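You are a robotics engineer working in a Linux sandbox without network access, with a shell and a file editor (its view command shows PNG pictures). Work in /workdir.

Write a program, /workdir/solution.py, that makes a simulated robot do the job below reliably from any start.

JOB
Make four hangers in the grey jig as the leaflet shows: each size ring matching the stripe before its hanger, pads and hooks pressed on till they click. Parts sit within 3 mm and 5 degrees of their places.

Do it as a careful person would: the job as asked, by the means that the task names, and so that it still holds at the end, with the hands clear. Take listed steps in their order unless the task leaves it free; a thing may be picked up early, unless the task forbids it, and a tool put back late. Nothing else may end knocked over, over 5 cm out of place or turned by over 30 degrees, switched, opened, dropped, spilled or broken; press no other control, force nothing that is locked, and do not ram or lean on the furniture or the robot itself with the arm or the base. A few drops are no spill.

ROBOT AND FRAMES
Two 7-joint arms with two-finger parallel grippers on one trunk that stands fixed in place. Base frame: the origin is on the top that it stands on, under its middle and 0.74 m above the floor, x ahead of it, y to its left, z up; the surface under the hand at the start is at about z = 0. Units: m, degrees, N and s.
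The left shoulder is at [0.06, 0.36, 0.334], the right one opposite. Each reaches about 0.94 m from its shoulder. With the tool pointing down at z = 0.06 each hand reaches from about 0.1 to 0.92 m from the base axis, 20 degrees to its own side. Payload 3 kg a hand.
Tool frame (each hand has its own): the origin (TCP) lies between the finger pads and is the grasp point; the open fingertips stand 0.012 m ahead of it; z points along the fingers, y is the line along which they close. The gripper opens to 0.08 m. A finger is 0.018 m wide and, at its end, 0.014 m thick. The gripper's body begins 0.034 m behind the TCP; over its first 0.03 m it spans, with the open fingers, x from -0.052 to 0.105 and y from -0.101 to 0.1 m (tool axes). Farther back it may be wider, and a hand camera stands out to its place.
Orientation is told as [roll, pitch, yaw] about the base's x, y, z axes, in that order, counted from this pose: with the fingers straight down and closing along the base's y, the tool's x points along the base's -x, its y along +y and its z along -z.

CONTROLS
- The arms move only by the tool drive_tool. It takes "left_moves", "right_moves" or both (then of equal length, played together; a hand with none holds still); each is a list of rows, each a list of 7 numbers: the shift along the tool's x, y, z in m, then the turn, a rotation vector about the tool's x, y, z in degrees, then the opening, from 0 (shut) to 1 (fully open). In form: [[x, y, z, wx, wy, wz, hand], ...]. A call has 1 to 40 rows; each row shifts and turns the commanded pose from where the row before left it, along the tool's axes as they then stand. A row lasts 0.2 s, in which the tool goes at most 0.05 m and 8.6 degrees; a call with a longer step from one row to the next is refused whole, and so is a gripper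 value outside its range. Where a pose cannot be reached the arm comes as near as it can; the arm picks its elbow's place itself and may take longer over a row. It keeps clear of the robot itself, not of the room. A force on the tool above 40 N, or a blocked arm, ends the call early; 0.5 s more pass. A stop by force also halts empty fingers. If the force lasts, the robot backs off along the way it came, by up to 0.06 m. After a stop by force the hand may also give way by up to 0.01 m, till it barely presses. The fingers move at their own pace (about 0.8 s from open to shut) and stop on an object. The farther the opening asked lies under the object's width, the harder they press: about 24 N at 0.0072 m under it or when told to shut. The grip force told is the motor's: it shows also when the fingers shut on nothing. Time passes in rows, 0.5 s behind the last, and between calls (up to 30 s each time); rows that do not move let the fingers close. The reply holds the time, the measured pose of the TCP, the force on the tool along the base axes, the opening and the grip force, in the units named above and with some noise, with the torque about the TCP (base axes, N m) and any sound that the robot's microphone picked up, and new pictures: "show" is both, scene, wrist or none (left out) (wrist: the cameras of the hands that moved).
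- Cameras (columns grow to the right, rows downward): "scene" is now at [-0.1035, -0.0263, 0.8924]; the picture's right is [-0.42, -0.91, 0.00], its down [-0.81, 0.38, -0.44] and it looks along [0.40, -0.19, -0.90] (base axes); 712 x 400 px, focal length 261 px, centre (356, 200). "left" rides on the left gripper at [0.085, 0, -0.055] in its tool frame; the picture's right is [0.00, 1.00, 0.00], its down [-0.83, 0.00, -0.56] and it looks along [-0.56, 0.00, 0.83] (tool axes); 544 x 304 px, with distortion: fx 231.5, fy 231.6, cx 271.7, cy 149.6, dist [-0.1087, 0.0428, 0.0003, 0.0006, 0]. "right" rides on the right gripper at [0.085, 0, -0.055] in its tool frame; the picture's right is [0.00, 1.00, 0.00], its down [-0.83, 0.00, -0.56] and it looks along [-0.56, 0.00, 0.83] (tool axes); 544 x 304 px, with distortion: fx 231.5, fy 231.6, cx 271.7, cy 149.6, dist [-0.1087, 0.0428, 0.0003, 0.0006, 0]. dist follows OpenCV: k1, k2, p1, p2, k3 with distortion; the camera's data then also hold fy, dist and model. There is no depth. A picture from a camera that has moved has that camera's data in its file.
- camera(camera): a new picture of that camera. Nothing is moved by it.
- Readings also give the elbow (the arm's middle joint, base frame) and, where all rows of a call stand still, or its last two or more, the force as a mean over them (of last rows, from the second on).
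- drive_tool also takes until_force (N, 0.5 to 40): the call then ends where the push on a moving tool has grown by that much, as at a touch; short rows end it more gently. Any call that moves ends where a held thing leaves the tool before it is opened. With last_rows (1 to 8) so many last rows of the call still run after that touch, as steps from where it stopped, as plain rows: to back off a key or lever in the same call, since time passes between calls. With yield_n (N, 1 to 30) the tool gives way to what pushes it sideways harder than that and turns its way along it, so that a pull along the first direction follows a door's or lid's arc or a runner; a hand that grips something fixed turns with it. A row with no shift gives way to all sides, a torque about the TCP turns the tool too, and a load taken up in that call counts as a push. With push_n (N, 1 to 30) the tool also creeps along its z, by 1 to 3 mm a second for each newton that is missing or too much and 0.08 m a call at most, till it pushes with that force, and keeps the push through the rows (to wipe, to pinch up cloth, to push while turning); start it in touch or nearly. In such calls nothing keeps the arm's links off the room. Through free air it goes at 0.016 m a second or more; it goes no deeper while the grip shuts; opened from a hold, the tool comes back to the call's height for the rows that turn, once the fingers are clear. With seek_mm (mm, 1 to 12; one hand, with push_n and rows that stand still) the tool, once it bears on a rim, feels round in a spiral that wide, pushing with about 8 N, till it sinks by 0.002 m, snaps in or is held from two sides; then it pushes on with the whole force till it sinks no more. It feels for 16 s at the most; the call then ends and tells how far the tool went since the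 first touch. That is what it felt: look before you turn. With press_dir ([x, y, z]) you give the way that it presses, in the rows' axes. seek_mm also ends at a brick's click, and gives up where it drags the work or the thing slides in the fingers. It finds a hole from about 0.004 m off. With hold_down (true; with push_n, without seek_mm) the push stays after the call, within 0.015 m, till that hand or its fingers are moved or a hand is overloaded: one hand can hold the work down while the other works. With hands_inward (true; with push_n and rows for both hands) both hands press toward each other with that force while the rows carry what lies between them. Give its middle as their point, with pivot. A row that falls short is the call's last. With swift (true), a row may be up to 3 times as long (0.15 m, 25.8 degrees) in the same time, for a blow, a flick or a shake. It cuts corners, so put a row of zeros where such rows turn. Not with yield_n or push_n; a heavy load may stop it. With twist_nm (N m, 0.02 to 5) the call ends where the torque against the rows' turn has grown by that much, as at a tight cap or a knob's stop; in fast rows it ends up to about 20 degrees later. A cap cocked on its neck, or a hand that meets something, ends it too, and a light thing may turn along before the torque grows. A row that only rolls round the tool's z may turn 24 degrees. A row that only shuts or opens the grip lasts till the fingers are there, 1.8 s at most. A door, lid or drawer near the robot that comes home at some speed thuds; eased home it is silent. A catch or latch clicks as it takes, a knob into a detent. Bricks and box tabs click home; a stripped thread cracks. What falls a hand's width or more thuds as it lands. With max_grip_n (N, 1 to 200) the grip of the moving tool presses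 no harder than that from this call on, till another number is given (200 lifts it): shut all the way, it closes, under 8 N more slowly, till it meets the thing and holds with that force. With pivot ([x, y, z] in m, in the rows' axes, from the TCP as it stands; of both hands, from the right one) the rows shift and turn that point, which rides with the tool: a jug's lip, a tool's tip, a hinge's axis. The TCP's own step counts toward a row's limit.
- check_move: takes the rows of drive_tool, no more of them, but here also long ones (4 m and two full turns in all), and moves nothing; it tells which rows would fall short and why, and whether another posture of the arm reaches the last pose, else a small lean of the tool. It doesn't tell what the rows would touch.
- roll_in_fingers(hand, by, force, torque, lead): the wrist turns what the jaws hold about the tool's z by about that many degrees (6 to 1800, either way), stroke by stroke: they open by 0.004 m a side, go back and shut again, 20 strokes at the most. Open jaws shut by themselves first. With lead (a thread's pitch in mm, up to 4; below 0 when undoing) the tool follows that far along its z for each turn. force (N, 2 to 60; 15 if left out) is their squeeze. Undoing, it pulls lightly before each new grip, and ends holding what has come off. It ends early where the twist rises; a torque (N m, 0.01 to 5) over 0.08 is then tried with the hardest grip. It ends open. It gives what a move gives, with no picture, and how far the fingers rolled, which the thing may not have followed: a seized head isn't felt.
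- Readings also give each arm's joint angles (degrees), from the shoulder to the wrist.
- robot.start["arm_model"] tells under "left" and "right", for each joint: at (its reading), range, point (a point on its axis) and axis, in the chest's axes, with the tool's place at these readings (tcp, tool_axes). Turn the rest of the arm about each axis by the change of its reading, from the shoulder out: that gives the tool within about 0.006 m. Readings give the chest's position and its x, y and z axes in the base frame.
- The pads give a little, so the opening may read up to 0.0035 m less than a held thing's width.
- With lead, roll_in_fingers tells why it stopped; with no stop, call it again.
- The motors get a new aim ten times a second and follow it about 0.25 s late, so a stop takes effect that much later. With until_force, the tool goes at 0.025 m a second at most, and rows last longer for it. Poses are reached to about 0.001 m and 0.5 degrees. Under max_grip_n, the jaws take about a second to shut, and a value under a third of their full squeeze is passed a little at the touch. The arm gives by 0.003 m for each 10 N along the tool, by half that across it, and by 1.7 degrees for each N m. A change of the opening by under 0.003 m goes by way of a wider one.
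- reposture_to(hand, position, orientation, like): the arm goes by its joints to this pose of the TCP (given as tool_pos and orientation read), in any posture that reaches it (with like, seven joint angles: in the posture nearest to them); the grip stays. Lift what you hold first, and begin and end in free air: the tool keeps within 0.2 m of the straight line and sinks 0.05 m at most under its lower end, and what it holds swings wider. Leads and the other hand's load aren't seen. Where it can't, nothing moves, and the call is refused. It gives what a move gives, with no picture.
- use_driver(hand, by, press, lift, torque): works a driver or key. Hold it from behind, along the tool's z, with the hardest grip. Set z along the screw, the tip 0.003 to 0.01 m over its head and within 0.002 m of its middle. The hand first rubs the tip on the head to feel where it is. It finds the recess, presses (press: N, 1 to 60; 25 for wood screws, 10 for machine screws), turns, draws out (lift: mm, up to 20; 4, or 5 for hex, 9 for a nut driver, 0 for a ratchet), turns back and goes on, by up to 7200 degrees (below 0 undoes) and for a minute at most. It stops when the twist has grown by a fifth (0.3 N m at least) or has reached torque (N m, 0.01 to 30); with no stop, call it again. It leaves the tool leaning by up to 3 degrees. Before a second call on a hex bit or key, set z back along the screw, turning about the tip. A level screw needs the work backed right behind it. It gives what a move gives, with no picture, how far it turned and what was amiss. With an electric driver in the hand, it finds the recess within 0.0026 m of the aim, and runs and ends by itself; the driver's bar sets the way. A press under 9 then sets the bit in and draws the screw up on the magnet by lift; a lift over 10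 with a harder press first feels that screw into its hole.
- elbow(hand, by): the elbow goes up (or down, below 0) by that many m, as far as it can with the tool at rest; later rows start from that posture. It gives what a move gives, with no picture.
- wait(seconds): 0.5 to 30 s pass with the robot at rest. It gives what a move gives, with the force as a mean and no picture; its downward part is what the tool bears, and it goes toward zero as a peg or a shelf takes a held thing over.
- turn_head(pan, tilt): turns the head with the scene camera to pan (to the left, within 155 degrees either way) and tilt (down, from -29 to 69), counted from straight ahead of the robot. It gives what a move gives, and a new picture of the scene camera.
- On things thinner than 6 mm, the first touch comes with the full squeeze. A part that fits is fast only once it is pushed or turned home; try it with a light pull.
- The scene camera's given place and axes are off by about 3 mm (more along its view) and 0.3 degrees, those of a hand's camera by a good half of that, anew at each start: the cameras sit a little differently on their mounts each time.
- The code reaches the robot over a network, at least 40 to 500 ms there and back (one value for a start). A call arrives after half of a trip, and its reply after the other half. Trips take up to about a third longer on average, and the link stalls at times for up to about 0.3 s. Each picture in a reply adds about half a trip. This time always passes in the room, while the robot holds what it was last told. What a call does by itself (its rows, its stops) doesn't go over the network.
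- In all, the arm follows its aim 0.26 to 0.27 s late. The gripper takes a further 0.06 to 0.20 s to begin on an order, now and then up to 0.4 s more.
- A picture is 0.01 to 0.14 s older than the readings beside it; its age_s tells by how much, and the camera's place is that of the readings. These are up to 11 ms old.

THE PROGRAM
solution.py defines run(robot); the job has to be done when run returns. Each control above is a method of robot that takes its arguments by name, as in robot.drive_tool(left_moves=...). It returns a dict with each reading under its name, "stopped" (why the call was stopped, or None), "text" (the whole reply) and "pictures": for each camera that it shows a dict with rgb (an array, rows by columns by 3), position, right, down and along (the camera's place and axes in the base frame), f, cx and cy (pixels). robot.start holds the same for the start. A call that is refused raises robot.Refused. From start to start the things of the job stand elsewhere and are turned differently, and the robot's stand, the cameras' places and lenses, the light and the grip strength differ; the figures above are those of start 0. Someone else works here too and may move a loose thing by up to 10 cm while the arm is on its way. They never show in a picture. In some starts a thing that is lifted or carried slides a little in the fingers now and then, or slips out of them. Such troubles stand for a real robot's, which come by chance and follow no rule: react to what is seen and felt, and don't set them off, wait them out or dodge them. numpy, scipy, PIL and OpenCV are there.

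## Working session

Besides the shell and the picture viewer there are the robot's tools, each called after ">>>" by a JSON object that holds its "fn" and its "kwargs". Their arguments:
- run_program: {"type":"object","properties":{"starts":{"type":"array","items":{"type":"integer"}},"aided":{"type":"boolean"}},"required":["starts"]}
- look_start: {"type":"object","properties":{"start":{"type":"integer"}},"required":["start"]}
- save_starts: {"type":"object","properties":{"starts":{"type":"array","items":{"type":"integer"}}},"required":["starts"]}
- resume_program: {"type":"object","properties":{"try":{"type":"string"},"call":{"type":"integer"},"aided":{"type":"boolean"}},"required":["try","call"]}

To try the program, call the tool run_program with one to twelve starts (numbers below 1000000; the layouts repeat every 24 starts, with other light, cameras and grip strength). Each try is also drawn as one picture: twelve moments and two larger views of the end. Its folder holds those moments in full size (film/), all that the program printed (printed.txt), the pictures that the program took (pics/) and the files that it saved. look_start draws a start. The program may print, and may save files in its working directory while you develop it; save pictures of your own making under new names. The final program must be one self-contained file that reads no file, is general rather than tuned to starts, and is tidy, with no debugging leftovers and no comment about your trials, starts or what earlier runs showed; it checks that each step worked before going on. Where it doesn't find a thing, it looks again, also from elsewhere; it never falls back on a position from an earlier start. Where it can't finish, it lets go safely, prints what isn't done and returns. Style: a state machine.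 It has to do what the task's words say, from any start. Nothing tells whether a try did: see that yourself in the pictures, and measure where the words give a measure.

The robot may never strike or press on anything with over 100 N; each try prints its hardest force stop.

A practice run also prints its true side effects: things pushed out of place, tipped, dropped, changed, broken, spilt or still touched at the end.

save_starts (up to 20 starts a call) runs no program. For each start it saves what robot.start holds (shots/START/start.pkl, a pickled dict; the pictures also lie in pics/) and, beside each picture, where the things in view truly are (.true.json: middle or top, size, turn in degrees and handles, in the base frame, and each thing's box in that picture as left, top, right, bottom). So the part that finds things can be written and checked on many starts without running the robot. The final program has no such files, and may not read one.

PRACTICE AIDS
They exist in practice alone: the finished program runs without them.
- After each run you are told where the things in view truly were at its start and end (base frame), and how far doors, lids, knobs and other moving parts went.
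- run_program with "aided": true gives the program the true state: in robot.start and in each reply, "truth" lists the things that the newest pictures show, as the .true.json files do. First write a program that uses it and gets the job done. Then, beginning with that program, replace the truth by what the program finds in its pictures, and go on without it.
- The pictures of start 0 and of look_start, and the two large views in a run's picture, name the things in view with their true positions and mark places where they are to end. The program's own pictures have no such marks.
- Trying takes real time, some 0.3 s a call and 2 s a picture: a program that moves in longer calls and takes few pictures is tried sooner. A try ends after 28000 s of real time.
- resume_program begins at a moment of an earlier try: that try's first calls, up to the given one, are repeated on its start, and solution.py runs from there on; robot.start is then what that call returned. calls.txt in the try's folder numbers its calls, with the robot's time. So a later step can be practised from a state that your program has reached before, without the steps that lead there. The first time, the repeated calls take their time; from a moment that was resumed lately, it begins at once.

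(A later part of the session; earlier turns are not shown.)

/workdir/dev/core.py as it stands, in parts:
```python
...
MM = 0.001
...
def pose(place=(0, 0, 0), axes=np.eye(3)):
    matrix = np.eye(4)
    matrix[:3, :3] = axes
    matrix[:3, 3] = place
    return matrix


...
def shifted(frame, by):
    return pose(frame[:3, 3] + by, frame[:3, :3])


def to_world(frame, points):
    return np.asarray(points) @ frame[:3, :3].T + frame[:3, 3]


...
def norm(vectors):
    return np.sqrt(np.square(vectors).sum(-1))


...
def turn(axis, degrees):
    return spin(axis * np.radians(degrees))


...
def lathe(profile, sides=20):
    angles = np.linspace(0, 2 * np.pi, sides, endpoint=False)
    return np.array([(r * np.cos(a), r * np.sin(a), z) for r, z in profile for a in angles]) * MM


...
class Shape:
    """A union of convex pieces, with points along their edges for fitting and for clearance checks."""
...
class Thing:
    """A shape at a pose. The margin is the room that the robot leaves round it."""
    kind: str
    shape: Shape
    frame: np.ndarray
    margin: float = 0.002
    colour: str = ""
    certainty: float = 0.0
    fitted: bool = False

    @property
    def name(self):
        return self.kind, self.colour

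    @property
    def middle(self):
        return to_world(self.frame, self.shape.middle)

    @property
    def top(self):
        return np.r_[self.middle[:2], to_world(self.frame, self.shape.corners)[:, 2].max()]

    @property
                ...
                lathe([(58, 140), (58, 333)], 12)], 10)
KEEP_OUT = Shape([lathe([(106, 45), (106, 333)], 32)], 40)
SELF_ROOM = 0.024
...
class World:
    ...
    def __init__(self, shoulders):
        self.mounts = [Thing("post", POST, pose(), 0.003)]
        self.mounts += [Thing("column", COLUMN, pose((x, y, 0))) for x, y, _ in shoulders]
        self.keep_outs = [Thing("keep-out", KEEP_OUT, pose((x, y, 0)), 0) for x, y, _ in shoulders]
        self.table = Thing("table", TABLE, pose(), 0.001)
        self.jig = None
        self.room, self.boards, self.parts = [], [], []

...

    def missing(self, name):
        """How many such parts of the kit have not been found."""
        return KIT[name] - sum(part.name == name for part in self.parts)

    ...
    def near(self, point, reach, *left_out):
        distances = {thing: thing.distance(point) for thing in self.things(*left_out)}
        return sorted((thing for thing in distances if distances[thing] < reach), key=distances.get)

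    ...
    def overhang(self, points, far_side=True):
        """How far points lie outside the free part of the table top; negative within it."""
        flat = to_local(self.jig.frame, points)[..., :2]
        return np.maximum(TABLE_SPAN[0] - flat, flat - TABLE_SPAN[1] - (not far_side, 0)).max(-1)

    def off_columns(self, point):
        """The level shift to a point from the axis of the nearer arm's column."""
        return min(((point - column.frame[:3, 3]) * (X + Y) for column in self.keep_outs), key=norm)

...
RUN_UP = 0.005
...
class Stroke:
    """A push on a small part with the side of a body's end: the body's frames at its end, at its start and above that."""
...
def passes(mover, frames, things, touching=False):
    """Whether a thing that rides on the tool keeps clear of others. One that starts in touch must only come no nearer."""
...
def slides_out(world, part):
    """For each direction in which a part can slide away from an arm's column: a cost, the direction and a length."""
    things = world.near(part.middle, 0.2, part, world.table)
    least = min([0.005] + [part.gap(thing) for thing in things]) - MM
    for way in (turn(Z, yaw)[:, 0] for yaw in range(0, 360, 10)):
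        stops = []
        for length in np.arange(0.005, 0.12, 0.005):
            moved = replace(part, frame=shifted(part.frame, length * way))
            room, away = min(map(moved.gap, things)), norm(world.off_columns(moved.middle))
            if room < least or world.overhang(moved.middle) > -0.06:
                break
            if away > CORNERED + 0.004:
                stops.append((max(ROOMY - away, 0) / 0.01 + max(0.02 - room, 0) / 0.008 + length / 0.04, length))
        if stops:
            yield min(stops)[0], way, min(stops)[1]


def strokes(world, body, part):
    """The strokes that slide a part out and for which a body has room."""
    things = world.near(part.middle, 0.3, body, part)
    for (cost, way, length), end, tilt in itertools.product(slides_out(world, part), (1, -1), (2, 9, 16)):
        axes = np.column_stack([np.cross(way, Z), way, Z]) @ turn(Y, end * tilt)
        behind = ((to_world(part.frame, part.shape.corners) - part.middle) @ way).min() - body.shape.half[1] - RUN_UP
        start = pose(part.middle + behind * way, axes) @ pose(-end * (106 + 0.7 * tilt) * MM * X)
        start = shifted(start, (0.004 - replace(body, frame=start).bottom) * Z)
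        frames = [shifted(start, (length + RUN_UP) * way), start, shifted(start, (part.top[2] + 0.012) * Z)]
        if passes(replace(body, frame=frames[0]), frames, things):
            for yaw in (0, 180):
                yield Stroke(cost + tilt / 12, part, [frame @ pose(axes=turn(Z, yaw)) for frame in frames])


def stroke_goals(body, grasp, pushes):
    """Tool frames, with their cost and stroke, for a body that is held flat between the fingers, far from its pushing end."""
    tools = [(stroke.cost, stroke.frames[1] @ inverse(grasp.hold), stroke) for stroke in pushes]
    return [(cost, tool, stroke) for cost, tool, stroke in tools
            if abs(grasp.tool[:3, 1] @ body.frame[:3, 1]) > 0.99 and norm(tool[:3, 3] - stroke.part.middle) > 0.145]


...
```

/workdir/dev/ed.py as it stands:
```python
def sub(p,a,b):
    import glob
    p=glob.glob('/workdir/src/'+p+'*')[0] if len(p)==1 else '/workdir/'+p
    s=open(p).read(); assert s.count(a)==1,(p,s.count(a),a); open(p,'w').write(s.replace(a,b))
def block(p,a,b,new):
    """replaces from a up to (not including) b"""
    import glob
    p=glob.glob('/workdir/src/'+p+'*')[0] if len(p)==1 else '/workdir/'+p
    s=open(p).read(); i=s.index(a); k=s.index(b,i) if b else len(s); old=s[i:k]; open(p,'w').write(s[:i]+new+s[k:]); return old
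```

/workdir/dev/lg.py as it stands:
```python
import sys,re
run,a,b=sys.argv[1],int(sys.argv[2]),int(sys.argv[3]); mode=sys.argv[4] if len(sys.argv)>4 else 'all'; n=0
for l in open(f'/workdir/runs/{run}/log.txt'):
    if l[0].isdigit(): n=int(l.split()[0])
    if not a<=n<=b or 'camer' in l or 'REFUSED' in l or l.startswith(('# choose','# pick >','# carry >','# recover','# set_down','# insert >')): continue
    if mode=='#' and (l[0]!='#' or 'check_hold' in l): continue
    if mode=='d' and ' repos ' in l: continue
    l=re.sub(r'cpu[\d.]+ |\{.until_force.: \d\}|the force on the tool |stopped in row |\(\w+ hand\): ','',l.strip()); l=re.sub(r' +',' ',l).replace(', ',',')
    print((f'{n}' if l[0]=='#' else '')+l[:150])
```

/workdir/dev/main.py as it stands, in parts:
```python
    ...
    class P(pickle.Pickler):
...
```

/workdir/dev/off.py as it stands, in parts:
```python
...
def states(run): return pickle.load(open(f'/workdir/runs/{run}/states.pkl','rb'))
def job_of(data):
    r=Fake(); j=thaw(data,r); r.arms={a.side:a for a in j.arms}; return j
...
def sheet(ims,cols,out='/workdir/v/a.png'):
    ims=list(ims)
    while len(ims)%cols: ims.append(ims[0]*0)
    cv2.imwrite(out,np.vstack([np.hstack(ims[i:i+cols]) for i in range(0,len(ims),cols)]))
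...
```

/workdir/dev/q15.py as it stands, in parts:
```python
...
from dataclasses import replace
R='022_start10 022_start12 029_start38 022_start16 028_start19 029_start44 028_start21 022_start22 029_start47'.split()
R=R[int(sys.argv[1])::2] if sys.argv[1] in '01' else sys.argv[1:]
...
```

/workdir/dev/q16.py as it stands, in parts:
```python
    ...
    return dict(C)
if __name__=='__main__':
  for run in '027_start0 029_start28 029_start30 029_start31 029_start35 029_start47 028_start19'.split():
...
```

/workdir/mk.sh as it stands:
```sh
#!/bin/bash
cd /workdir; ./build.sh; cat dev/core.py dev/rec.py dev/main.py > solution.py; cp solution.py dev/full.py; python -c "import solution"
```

View /workdir/v/a.png

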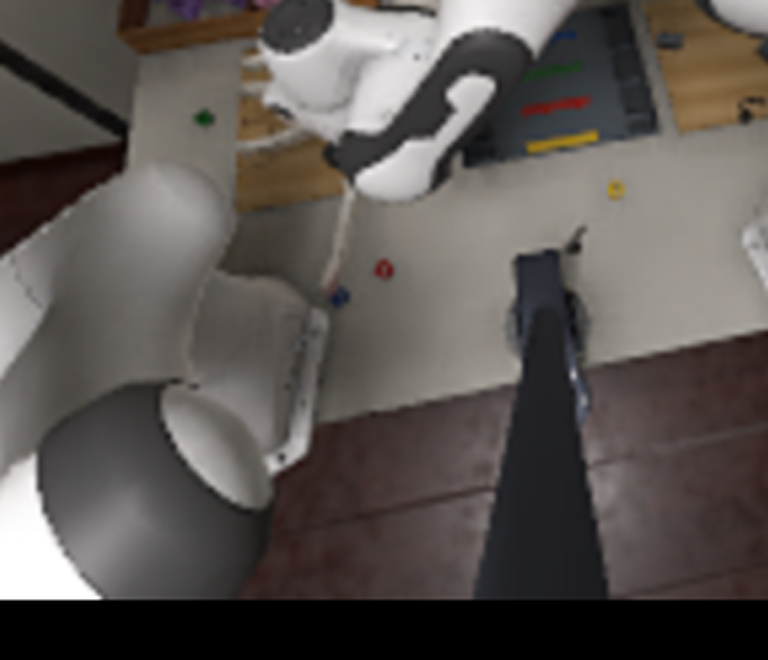

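```bash
cd /workdir/dev; export OMP_NUM_THREADS=1 OPENBLAS_NUM_THREADS=1; python - <<'E'
from ed import *
sub('c','''KEEP_OUT = ''','''COLUMN_FOOT = Shape([lathe([(97, 0), (97, 160)], 48)], 20)
KEEP_OUT = ''')
sub('f','''        self.table = ''','''        self.table = ''')
sub('f','''    def missing(self''','''    @property
    def column_feet(self):
        return [Thing("foot", COLUMN_FOOT, column.frame, 0.0025) for column in self.keep_outs]

    def missing(self''')
sub('n','''    things = world.near(part.middle, 0.3, body, part)
    for (cost, way, length), end, tilt in itertools.product(slides_out(world, part), (1, -1), (2, 9, 16)):''','''    things = world.column_feet + world.near(part.middle, 0.3, body, part)
    contacts = ((2, 108), (2, 116), (2, 122), (9, 114), (9, 122), (16, 121))
    for (cost, way, length), end, (tilt, from_middle) in itertools.product(slides_out(world, part), (1, -1), contacts):''')
sub('n','pose(-end * (106 + 0.7 * tilt) * MM * X)','pose(-end * from_middle * MM * X)')
sub('n','''            for yaw in (0, 180):
                yield Stroke(cost + tilt / 12, part,''','''            price = cost + tilt / 12 + (from_middle - 108) / 5
            for yaw in (0, 180):
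                yield Stroke(price, part,''')
sub('n','''            if room < least or world.overhang(moved.middle) > -0.06:''','''            if room < least or away < norm(world.off_columns(part.middle)) - 2 * MM or world.overhang(moved.middle) > -0.06:''')
sub('dev/q15.py',"R='022_start10 022_start12 ","R='027_start0 028_start2 029_start28 027_start5 029_start30 029_start31 022_start10 029_start35 022_start12 029_start37 ")
E
cd ..; ./mk.sh; cd dev; python q15.py 0 > /tmp/o0 2>&1 & python q15.py 1 > /tmp/o1 2>&1; wait; cat /tmp/o0 /tmp/o1 | cut -c1-200 | tail -20
```

```text
027_start0: [0r pad134>175 L120 t2 s12 rb113] [1l pad131>141 L25 t9 s12 rb102] LEFT [] 6
029_start28: LEFT [('pad', 123)] 1
029_start30: [1l pad111>161 L120 t9 s12 rb104] LEFT [('ring', 109)] 4
022_start10: LEFT [('pad', 124), ('pad', 116)] 3
022_start12: [0l pad127>175 L100 t9 s24 rb104] [1r hook120>160 L120 t9 s24 rb105] LEFT [] 9
029_start38: [0r ring133>142 L15 t2 s12 rb103] [2l pad128>162 L50 t9 s12 rb100] LEFT [] 9
028_start19: [0l pad117>143 L65 t9 s24 rb103] LEFT [] 1
028_start21: [0l pad132>158 L40 t9 s12 rb100] [2l ring115>151 L120 t16 s31 rb105] LEFT [] 6
029_start47: [2r ring111>144 L110 t9 s12 rb105] LEFT [] 10
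028_start2: LEFT [('hook', 130)] 1
027_start5: [0l ring120>173 L120 t16 s31 rb105] LEFT [('hook', 128)] 6
029_start31: [3l ring113>175 L120 t9 s24 rb100] LEFT [] 5
029_start35: [0l ring110>164 L110 t2 s24 rb100] LEFT [] 4
029_start37: [0l ring118>182 L110 t9 s24 rb102] LEFT [] 5
022_start16: [0l ring135>142 L20 t2 s12 rb105] [0l hook132>142 L60 t9 s12 rb117] LEFT [] 7
029_start44: [1l ring121>179 L115 t9 s24 rb100] LEFT [] 7
022_start22: LEFT [('pad', 121), ('hook', 126), ('hook', 127)] 18
```

```bash
cd /workdir/dev; export OMP_NUM_THREADS=1 OPENBLAS_NUM_THREADS=1; python - <<'E'
from ed import *
block('n','def strokes(world, body, part):','def stroke_goals','''def strokes(world, body, part):
    """The strokes that slide a part out and for which a body has room. Its tip should reach well past the part's middle."""
    things = world.column_feet + world.near(part.middle, 0.3, body, part)
    for (cost, way, length), end, tilt in itertools.product(slides_out(world, part), (1, -1), (2, 9, 16)):
        ahead = end * np.cross(way, Z)
        axes = np.column_stack([ahead, end * way, Z]) @ turn(Y, tilt)
        corners = body.shape.corners @ axes.T
        behind = (to_world(part.frame, part.shape.corners) @ way).min() - (corners @ way).max() - RUN_UP
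        for past in (0.022, 0.014, 0.008):
            start = pose(behind * way + (part.middle @ ahead + past - (corners @ ahead).max()) * ahead
                         + (0.004 - corners[:, 2].min()) * Z, axes)
            frames = [shifted(start, (length + RUN_UP) * way), start, shifted(start, (part.top[2] + 0.012) * Z)]
            if passes(replace(body, frame=frames[0]), frames, things):
                for yaw in (0, 180):
                    yield Stroke(cost + tilt / 12 + 0.025 / past, part, [frame @ pose(axes=turn(Z, yaw)) for frame in frames])
                break


''')
sub('n','np.arange(0.005, 0.12, 0.005)','np.arange(0.005, 0.15, 0.005)')
E
cd ..; ./mk.sh; cd dev; python q15.py 029_start30 022_start10 029_start47 > /tmp/o0 2>&1 & python q15.py 022_start22 029_start31 028_start21 > /tmp/o1 2>&1; wait; cat /tmp/o0 /tmp/o1 | cut -c1-200 | tail -20
cat > top.py <<'E'
from off import *
def top(w,c,size=.4,px=330,extra=(),text=''):
    im=np.full((px,px,3),255,np.uint8); f=lambda P:((c[:2]-P[...,:2])[...,::-1]*px/size+px/2).astype(np.int32)
    for t in w.boards+[w.jig]+w.room[:2]+w.mounts+w.column_feet+w.parts+list(extra):
        for pc in t.shape.pieces: cv2.polylines(im,[cv2.convexHull(f(to_world(t.frame,pc)))],True,{'pad':(255,0,0),'ring':(0,160,0),'hook':(0,0,0)}.get(t.kind,(0,0,255) if t in extra else (170,170,170)))
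    cv2.putText(im,text,(2,11),0,.4,(0,0,255)); return im
if __name__=='__main__':
    ims=[]
    for run in '029_start28 022_start10 022_start22'.split():
        j=job_of([s for s in states(run) if s[1]=='choose'][0][2]); ims.append(top(j.world,np.array([.18,-.36,0]),.5,text=run))
    sheet(ims,3)
E
python top.py
```

```text
029_start30: [1l pad111>176 L140 t9 s12 rb107] [2l ring109>148 L90 t2 s12 rb99] LEFT [] 7
022_start10: LEFT [('pad', 124), ('pad', 116)] 4
029_start47: [0l ring111>154 L105 t16 s31 rb104] LEFT [] 7
022_start22: [0l hook127>153 L40 t16 s24 rb101] [1l pad121>156 L60 t16 s12 rb102] LEFT [('hook', 126)] 9
029_start31: [3l ring113>179 L125 t9 s24 rb103] LEFT [] 6
028_start21: [0l pad132>161 L40 t9 s12 rb100] [2l ring115>172 L150 t16 s31 rb106] LEFT [] 8
```

View /workdir/v/a.png

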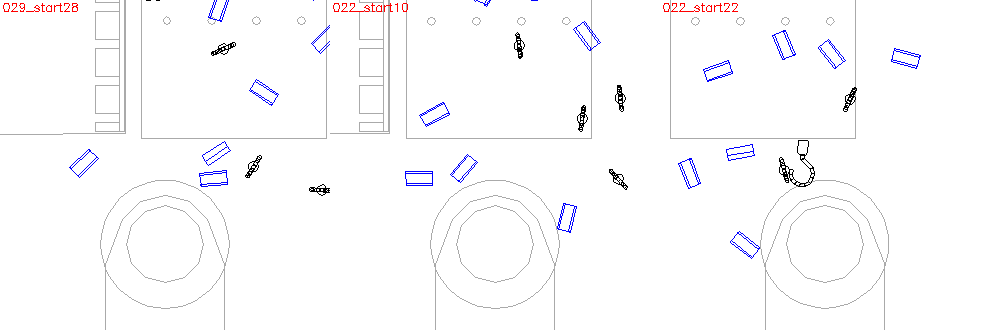

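>>> {"fn": "run_program", "kwargs": {"starts": [30,47], "aided": true}}

```text
start 30: the program ran to its end; ended at 430 s after 250 calls; force stops 0; side effects: none; picture: runs/032_start30/film.png
truly, at the start (base frame, m): white hanger body middle [0.302, 0.245, 0.051], turned -90.0 degrees; yellow size ring middle [0.231, 0.403, 0.006], turned -44.0 degrees; white hanger body middle [0.346, 0.245, 0.051], turned -90.0 degrees; red size ring middle [0.213, 0.121, 0.011], turned -85.0 degrees; white hanger body middle [0.39, 0.245, 0.051], turned -90.0 degrees; green size ring middle [0.163, 0.395, 0.006], turned 68.0 degrees; white hanger body middle [0.434, 0.245, 0.051], turned -90.0 degrees; blue size ring middle [0.168, 0.045, 0.006], turned -14.0 degrees; grey shoulder pad middle [0.348, -0.369, 0.017], turned 61.0 degrees; grey shoulder pad middle [0.465, -0.54, 0.009], turned -20.0 degrees; grey shoulder pad middle [0.168, -0.34, 0.009], turned 83.0 degrees; grey shoulder pad middle [0.213, -0.25, 0.012], turned 102.0 degrees; black swivel hook middle [0.174, -0.162, 0.035], turned -72.0 degrees; grey shoulder pad middle [0.444, -0.254, 0.016], turned -8.0 degrees; grey shoulder pad middle [0.362, -0.299, 0.017], turned 92.0 degrees; grey shoulder pad middle [0.42, -0.355, 0.017], turned -3.0 degrees
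truly, at the end (base frame, m): white hanger body middle [0.307, -0.059, 0.055], turned -90.0 degrees; yellow size ring middle [0.231, 0.403, 0.006], turned -44.0 degrees; white hanger body middle [0.252, -0.059, 0.055], turned -90.0 degrees; red size ring middle [0.213, 0.121, 0.011], turned -83.0 degrees; white hanger body middle [0.363, -0.059, 0.055], turned -90.0 degrees; green size ring middle [0.148, 0.479, 0.006], turned 78.0 degrees; white hanger body middle [0.419, -0.059, 0.055], turned -90.0 degrees; blue size ring middle [0.168, 0.045, 0.006], turned -14.0 degrees; grey shoulder pad middle [0.348, -0.369, 0.017], turned 61.0 degrees; grey shoulder pad middle [0.465, -0.54, 0.009], turned -20.0 degrees; black swivel hook middle [0.193, -0.402, 0.035], turned -120.0 degrees; grey shoulder pad middle [0.141, -0.206, 0.009], turned 100.0 degrees; grey shoulder pad middle [0.213, -0.25, 0.012], turned 102.0 degrees; black swivel hook middle [0.174, -0.162, 0.035], turned -72.0 degrees; grey shoulder pad middle [0.444, -0.254, 0.016], turned -8.0 degrees; grey shoulder pad middle [0.362, -0.299, 0.017], turned 92.0 degrees
[109] sweep pad [127] sweep ring [201] [201] carry: body slipped out of fingers [203] inspect: stopped (right hand): held thing left tool; command yellowring[0.231 0.404 0.006] yaw-66 tilt180 c0.74 TRUE d[-0.2 -1.2  0. ] yaw-44 tilt0
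pad[ 0.144 -0.203  0.008] yaw-97 tilt0 c0.62 TRUE d[-3.2 -3.3  0.5] yaw100 tilt0
greenring[0.15  0.481 0.006] yaw14 tilt0 c0.61 TRUE d[-1.6 -1.9  0. ] yaw78 tilt0
hook[ 0.194 -0.401  0.035] yaw-120 tilt0 c0.57 TRUE d[-0.7 -0.6  0.2] yaw-120 tilt0
pad[ 0.214 -0.249  0.013] yaw-78 tilt23 c0.56 TRUE d[-1.3 -1.2 -1.1] yaw102 tilt26
pad[ 0.06  -0.503  0.008] yaw151 tilt0 c0.55 TRUE d[152.7 253.4   3.5] yaw102 tilt26
Not done: pad1, pad1, pad2, pad2, pad3, pad3, pad4, pad4, ring1, ring2, ring3, ring4, hook1, hook2, hook3, hook4
calls 250 real 437 cpu 51

start 47: the program ran to its end; ended at 351 s after 181 calls; force stops 0; side effects: none; picture: runs/032_start47/film.png
truly, at the start (base frame, m): white hanger body middle [0.302, 0.245, 0.051], turned -90.0 degrees; yellow size ring middle [0.156, -0.119, 0.006], turned 58.0 degrees; white hanger body middle [0.346, 0.245, 0.051], turned -90.0 degrees; red size ring middle [0.109, 0.195, 0.006], turned -147.0 degrees; white hanger body middle [0.39, 0.245, 0.051], turned -90.0 degrees; green size ring middle [0.367, 0.435, 0.006], turned 39.0 degrees; white hanger body middle [0.434, 0.245, 0.051], turned -90.0 degrees; blue size ring middle [0.086, 0.252, 0.006], turned 80.0 degrees; grey shoulder pad middle [0.453, -0.404, 0.014], turned 165.0 degrees; grey shoulder pad middle [0.312, -0.388, 0.017], turned -152.0 degrees; black swivel hook middle [0.091, -0.051, 0.035], turned 133.0 degrees; grey shoulder pad middle [0.4, -0.567, 0.009], turned 1.0 degrees; grey shoulder pad middle [0.303, -0.564, 0.009], turned -32.0 degrees; black swivel hook middle [0.455, -0.288, 0.035], turned -4.0 degrees; grey shoulder pad middle [0.467, -0.539, 0.009], turned 135.0 degrees; grey shoulder pad middle [0.358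, -0.5, 0.017], turned -81.0 degrees
truly, at the end (base frame, m): white hanger body middle [0.307, -0.059, 0.055], turned -90.0 degrees; yellow size ring middle [0.156, -0.119, 0.006], turned 58.0 degrees; white hanger body middle [0.419, -0.059, 0.055], turned -90.0 degrees; red size ring middle [0.109, 0.195, 0.006], turned -147.0 degrees; white hanger body middle [0.25, -0.059, 0.055], turned -90.0 degrees; green size ring middle [0.367, 0.435, 0.006], turned 39.0 degrees; white hanger body middle [0.363, -0.059, 0.055], turned -90.0 degrees; blue size ring middle [0.185, 0.269, 0.006], turned 78.0 degrees; grey shoulder pad middle [0.453, -0.404, 0.014], turned 165.0 degrees; grey shoulder pad middle [0.312, -0.388, 0.017], turned -152.0 degrees; black swivel hook middle [0.091, -0.051, 0.035], turned 133.0 degrees; grey shoulder pad middle [0.4, -0.567, 0.009], turned 1.0 degrees; grey shoulder pad middle [0.303, -0.564, 0.009], turned -32.0 degrees; black swivel hook middle [0.455, -0.288, 0.035], turned -4.0 degrees; grey shoulder pad middle [0.467, -0.539, 0.009], turned 135.0 degrees; grey shoulder pad middle [0.358, -0.5, 0.017], turned -81.0 degrees
[47] sweep ring redring[0.109 0.195 0.006] yaw-162 tilt180 c0.70 TRUE d[-0.3  0.2 -0. ] yaw-147 tilt0
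bluering[0.185 0.269 0.006] yaw-85 tilt0 c0.66 TRUE d[-0.2  0.1 -0. ] yaw78 tilt0
hook[ 0.222 -0.321  0.043] yaw80 tilt0 c0.64 TRUE d[232.9  32.9  -7.8] yaw-4 tilt0
Not done: pad1, pad1, pad2, pad2, pad3, pad3, pad4, pad4, ring1, ring2, ring3, ring4, hook1, hook2, hook3, hook4
calls 181 real 386 cpu 46
```

```bash
cd /workdir; python dev/lg.py 032_start30 190 212 | cut -c1-150 | grep -v "^2[01][4-9] repos"; python dev/lg.py 032_start47 55 80 d | cut -c1-130 | grep -v check\ 
```

```text
190# inspect > plan body[0.345 0.246 0.051] yaw-90 tilt0 c0.65 TRUE d[ 0.8 -1.3 0. ] yaw-90 tilt0
190# plan > pick body[0.345 0.246 0.051] yaw-90 tilt0 c0.65 right w12 open28 roughFalse lean[0,0] -> body of hanger 4 [ 0.252 -0.059 0.012]
191 repos l 328.4 [0.2345,0.4825,0.4386] [-0.2,4.0,34.8] [-0.7,-0.4,0.5] 0.0276 off1 [-35,-62,0,150,0,96,-1]
192 repos r 331.0 [0.4207,-0.2482,0.3886] [-6.3,4.2,26.4] [-0.1,-0.1,0.3] 0.0274 off0 [10,-31,9,140,-3,74,-8]
193 repos r 333.8 [0.3455,0.2465,0.14] [0.0,0.0,90.1] [0.3,0.5,1.0] 0.0274 off1 [51,35,16,99,-12,48,-18]
194 drive r {'max_grip_n': 200} 334.7 [0.3453,0.2463,0.1398] [0.1,-0.1,90.0] [-0.6,0.3,0.3] 0.0274
195 check r
196 drive r 337.8 [0.3454,0.2457,0.0981] [0.1,-0.1,90.0] [-0.6,0.5,0.2] 0.0274
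198 drive r 340.9 [0.3449,0.2462,0.0629] [0.0,0.3,90.0] [0.2,0.6,0.4] 0.0274
199 drive r {'max_grip_n': 200} 342.2 [0.3451,0.2462,0.0629] [-0.1,0.3,90.0] [0.8,-0.1,0.2] 0.0114
200 drive r 344.6 [0.3443,0.2457,0.0981] [0.0,0.3,90.0] [0.2,0.1,-0.4] 0.0114
201 drive r 345.9 [0.3453,0.2467,0.1417] [-0.2,-0.2,90.0] [0.6,0.8,-0.3] 0.0
201# lift > carry body[0.345 0.246 0.051] yaw-90 tilt0 c0.65
201# TROUBLE check_hold the body slipped out of the fingers body[0.345 0.247 0.13 ] yaw-90 tilt1 c0.65 TRUE d[ 0.7 -1.9 -78.8] yaw-90 tilt0
201# TROUBLE carry the body slipped out of the fingers body[0.345 0.247 0.13 ] yaw-90 tilt1 c0.65 TRUE d[ 0.7 -1.9 -78.8] yaw-90 tilt0
202 wait r {'seconds': 2} 348.6 [0.3452,0.2469,0.1415] [-0.2,-0.2,90.0] [0.0,0.2,0.0] 0.0
203 repos r 349.6 [0.3456,0.2467,0.1417] [-0.2,-0.2,90.0] [1.6,-0.3,-0.3] 0.0 stopped the held thing left the tool; the commanded pose is now the meas
203# TROUBLE inspect stopped the held thing left the tool; the commanded pose is now the measured one body[0.345 0.247 0.051] yaw-90 tilt0 c0.65 TRUE 
210# inspect > plan body[0.345 0.246 0.051] yaw-90 tilt0 c0.65 TRUE d[ 0.7 -0.4 0. ] yaw-90 tilt0
210# plan > pick body[0.345 0.246 0.051] yaw-90 tilt0 c0.65 left w12 open28 roughFalse lean[12,12] -> body of hanger 4 [ 0.252 -0.059 0.012]
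211 repos l 365.8 [0.3452,0.2464,0.1397] [0.1,11.9,-90.0] [-0.2,0.4,0.8] 0.0276 off2 [12,-16,14,169,-13,32,-53]
212 drive l {'max_grip_n': 200} 366.7 [0.3451,0.2465,0.1397] [0.1,11.9,-89.9] [0.2,0.1,-0.2] 0.0276
55 drive l {'max_grip_n': 200} 111.9 [0.3457,0.1946,0.0408] [0.0,-31.4,90.0] [0.2,-0.1,-0.6] 0.0114
56 drive l 114.1 [0.3457,0.1951,0.0764] [0.1,-30.8,89.9] [-0.5,0.0,-1.1] 0.0114
57 drive l 115.3 [0.3462,0.1954,0.1188] [0.1,-30.7,89.9] [-0.9,-0.1,-0.4] 0.0114
57# lift > carry body[0.346 0.245 0.051] yaw-90 tilt0 c0.67
59# check_hold > None body[0.105 0.05 0.197] yaw-80 tilt16 c0.67 TRUE d[ 196.6 194.5 -145.7] yaw-90 tilt0
61 drive l 124.5 [0.0925,0.089,0.1099] [0.1,-14.8,99.9] [0.1,0.4,-0.3] 0.0114
61# check_hold > None body[0.084 0.139 0.105] yaw-80 tilt17 c0.67 TRUE d[218.3 105.6 -54.3] yaw-90 tilt0
63 drive l 126.8 [0.0924,0.0877,0.0844] [-0.1,-15.3,100.0] [-0.1,-0.9,-0.7] 0.0114
64 drive l 131.9 [0.1966,0.1066,0.0848] [-0.1,-15.3,100.0] [0.2,0.2,-0.6] 0.0114
65 drive l 134.7 [0.0926,0.0878,0.0851] [0.3,-15.4,99.9] [1.0,-0.1,0.0] 0.0114
66 drive l 137.1 [0.1147,-0.0012,0.2007] [-0.1,-15.3,100.1] [0.2,0.3,-0.3] 0.0114
66# sweep > replan body[0.084 0.139 0.105] yaw-80 tilt17 c0.67
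66# check_hold > None body[0.106 0.049 0.197] yaw-80 tilt16 c0.67 TRUE d[-21.7 89.8 -91.5] yaw-80 tilt17
66# replan > carry body[0.106 0.049 0.197] yaw-80 tilt16 c0.67 left w12 open28 roughFalse lean[31,31] -> body of hanger 1 [ 0.419 
67# check_hold > None body[ 0.42 -0.059 0.128] yaw-90 tilt0 c0.67 TRUE d[ 14.4 304.3 -76.7] yaw-90 tilt0
69 drive l 143.3 [0.419,-0.1099,0.0803] [0.0,-31.4,90.0] [0.0,-0.8,0.3] 0.0114
69# check_hold > None body[ 0.419 -0.06 0.09 ] yaw-90 tilt0 c0.67 TRUE d[ 15. 304.5 -39.5] yaw-90 tilt0
71 drive l 144.8 [0.4195,-0.1102,0.0636] [0.0,-31.4,90.0] [0.7,-0.1,0.5] 0.0114
72 drive l 147.1 [0.4192,-0.1106,0.054] [0.1,-31.1,90.2] [0.5,1.5,-0.1] 0.0114 9 changed by as much as was asked; the commanded po
73 drive l {'seek_mm': 4,'push_n': 10} 164.9 [0.4183,-0.1088,0.0446] [-0.6,-31.6,90.3] [-1.6,-1.3,11.9] 0.0114 {'the left tool wen
74 drive l {'max_grip_n': 200} 166.7 [0.4183,-0.1088,0.0446] [-0.6,-31.6,90.3] [0.0,-0.2,0.6] 0.0278
75 drive l 168.1 [0.4194,-0.1083,0.1125] [0.0,-31.1,90.2] [-0.1,0.0,0.5] 0.0278
76# release > choose body[ 0.419 -0.06 0.055] yaw-90 tilt0 c0.67 TRUE d[-0.4 0.7 0. ] yaw-90 tilt0
```

```bash
cd /workdir && ls && cat mk.sh build.sh && cat dev/main.py && wc -l src/*.py
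```

```text
build.sh
dev
mk.sh
mont.py
pics
runs
shots
solution.py
src
src_022
src_027
src_029
start0
t2.py
tools_truth.py
v
#!/bin/bash
cd /workdir; ./build.sh; cat dev/core.py dev/rec.py dev/main.py > solution.py; cp solution.py dev/full.py; python -c "import solution"
#!/bin/bash
# build.sh -> dev/core.py (library)
cd /workdir; cat src/[a-z]_*.py > dev/core.py


# ---- dev only
import io, traceback, base64, zlib
np.set_printoptions(precision=4,suppress=True,linewidth=200)
def _named(): 
    G=globals(); d={k:v for k,v in G.items() if isinstance(v,Shape)}; d.update(SHAPES); d.update({k:v for k,v in G.items() if isinstance(v,type) and k in('Thing','Seat','Grasp','Approach','World','Arm','Kinematics','Lens','Job','Shape','Stroke')}); return d
def freeze(job):
    ids={id(v):k for k,v in _named().items()}; ids[id(job.robot)]='robot'
    class P(pickle.Pickler):
        def persistent_id(s,o): return 'view' if isinstance(o,View) else ids.get(id(o))
    b=io.BytesIO(); P(b).dump(job); return zlib.compress(b.getvalue())
def thaw(data,robot):
    N=_named(); N['robot']=robot; N['view']=None
    class U(pickle.Unpickler):
        def persistent_load(s,k): return N[k]
    return U(io.BytesIO(zlib.decompress(data))).load()
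def _truth(robot,part):
    T=[t for t in getattr(robot,'truth',None) or [] if t['name'].endswith(part.kind)]
    if not T: return ''
    t=min(T,key=lambda t:norm(part.middle-t['centre'])); return f"TRUE d{((t['centre']-part.middle)*1000).round(1)} yaw{t['yaw']:.0f} tilt{t['tilt']}"
def _desc(p): return f"{p.colour}{p.kind}{p.middle.round(3)} yaw{heading(p.frame[:,0]):.0f} tilt{p.tilt:.0f} c{p.certainty:.2f}" if p else ''
STATES='find_station survey search choose inspect plan pick lift sweep check_jig carry insert set_down release replan recover final_check finish check_hold'.split()
def _wrap(name):
    f=getattr(Job,name)
    def g(self,*a,**k):
        r=self.robot
        if not hasattr(r,'note'): return f(self,*a,**k)
        if name in('insert','sweep'): r.camera(camera=self.arm.side)
        if name=='choose' and STOP_AT and self.due_seats and self.due_seats[0].name[0]==STOP_AT:
            for p in self.world.parts:
                if norm(self.world.off_columns(p.middle))<.2: self.close_view(p,[]); print(_desc(p),_truth(r,p))
            return self.finish
        r.states.append((r.n,name,freeze(self))); c=_time.process_time()
        try: out=f(self,*a,**k)
        except Trouble as e:
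            r.note('TROUBLE',name,e,_desc(self.part),self.part and _truth(r,self.part)); print(f'[{r.n}]',end=' '); raise
        ex=''
        if name in('plan','replan') and out.__name__ in('pick','carry'):
            ex=f"{self.arm.side} w{self.grasp.width*1000:.0f} open{self.picking.opening*1000:.0f} rough{self.grasp.rough} lean{[round(angle_between(x.frames[0][:3,2],-Z)) for x in(self.picking,self.placing)]} -> {self.placing.seat.label if self.placing.seat else 'STAGE'} {self.goal[:3,3].round(3)}"
            if not self.placing.seat: print(f'[{r.n}] sweep {self.placing.stroke.part.kind}' if self.placing.stroke else f'[{r.n}] stage {self.part.kind} t{self.part.tilt:.0f}',end=' ')
        if name in('survey','search'): ex=f"missing {[k for k in KIT if self.world.missing(k)]}"
        r.note(name,'>',getattr(out,'__name__',out),f'cpu{_time.process_time()-c:.1f}',_desc(self.part),_truth(r,self.part) if self.part and name in('inspect','check_hold','release','verify') else '',ex)
        if name=='choose': pickle.dump(r.states,open('states.pkl','wb'))
        return out
    g.__name__=name; setattr(Job,name,g)
for _n in STATES:
    if hasattr(Job,_n): _wrap(_n)
RESUME=None
STOP_AT="pad"
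def run(robot):
    cv2.setNumThreads(1)
    robot=Rec(robot); robot.states=[]
    try:
        if RESUME:
            job=thaw(base64.b64decode(RESUME[1]),robot); robot.n=RESUME[2]+1
            for a in job.arms: a.read(robot.start)
            job.run(getattr(job,RESUME[0]))
        else:
            job=Job(robot); job.run(job.find_station)
    except Exception: print(traceback.format_exc()[-900:])
    pickle.dump(robot.states,open('states.pkl','wb'))
    print('calls',robot.n,'real',round(_time.time()-robot.t0),'cpu',round(_time.process_time()-robot.c0))
MOST_SETBACKS=25
_print=print
def print(*a,**k):
    if a and isinstance(a[0],str) and a[0].startswith('Setback in '): return _print(a[0][11:].replace('the ','')[:60],end=' ')
    if a and isinstance(a[0],str) and a[0].startswith('Not done'): return _print(a[0].replace(' of hanger ',''))
    _print(*a,**k)
    18 src/a_head.py
   209 src/b_geom.py
   106 src/c_shapes.py
   126 src/d_kin.py
    98 src/e_view.py
   105 src/f_world.py
    99 src/g_fit.py
   102 src/h_station.py
   355 src/i_parts.py
   331 src/m_arm.py
   359 src/n_plan.py
   400 src/z_job.py
  2308 total
```

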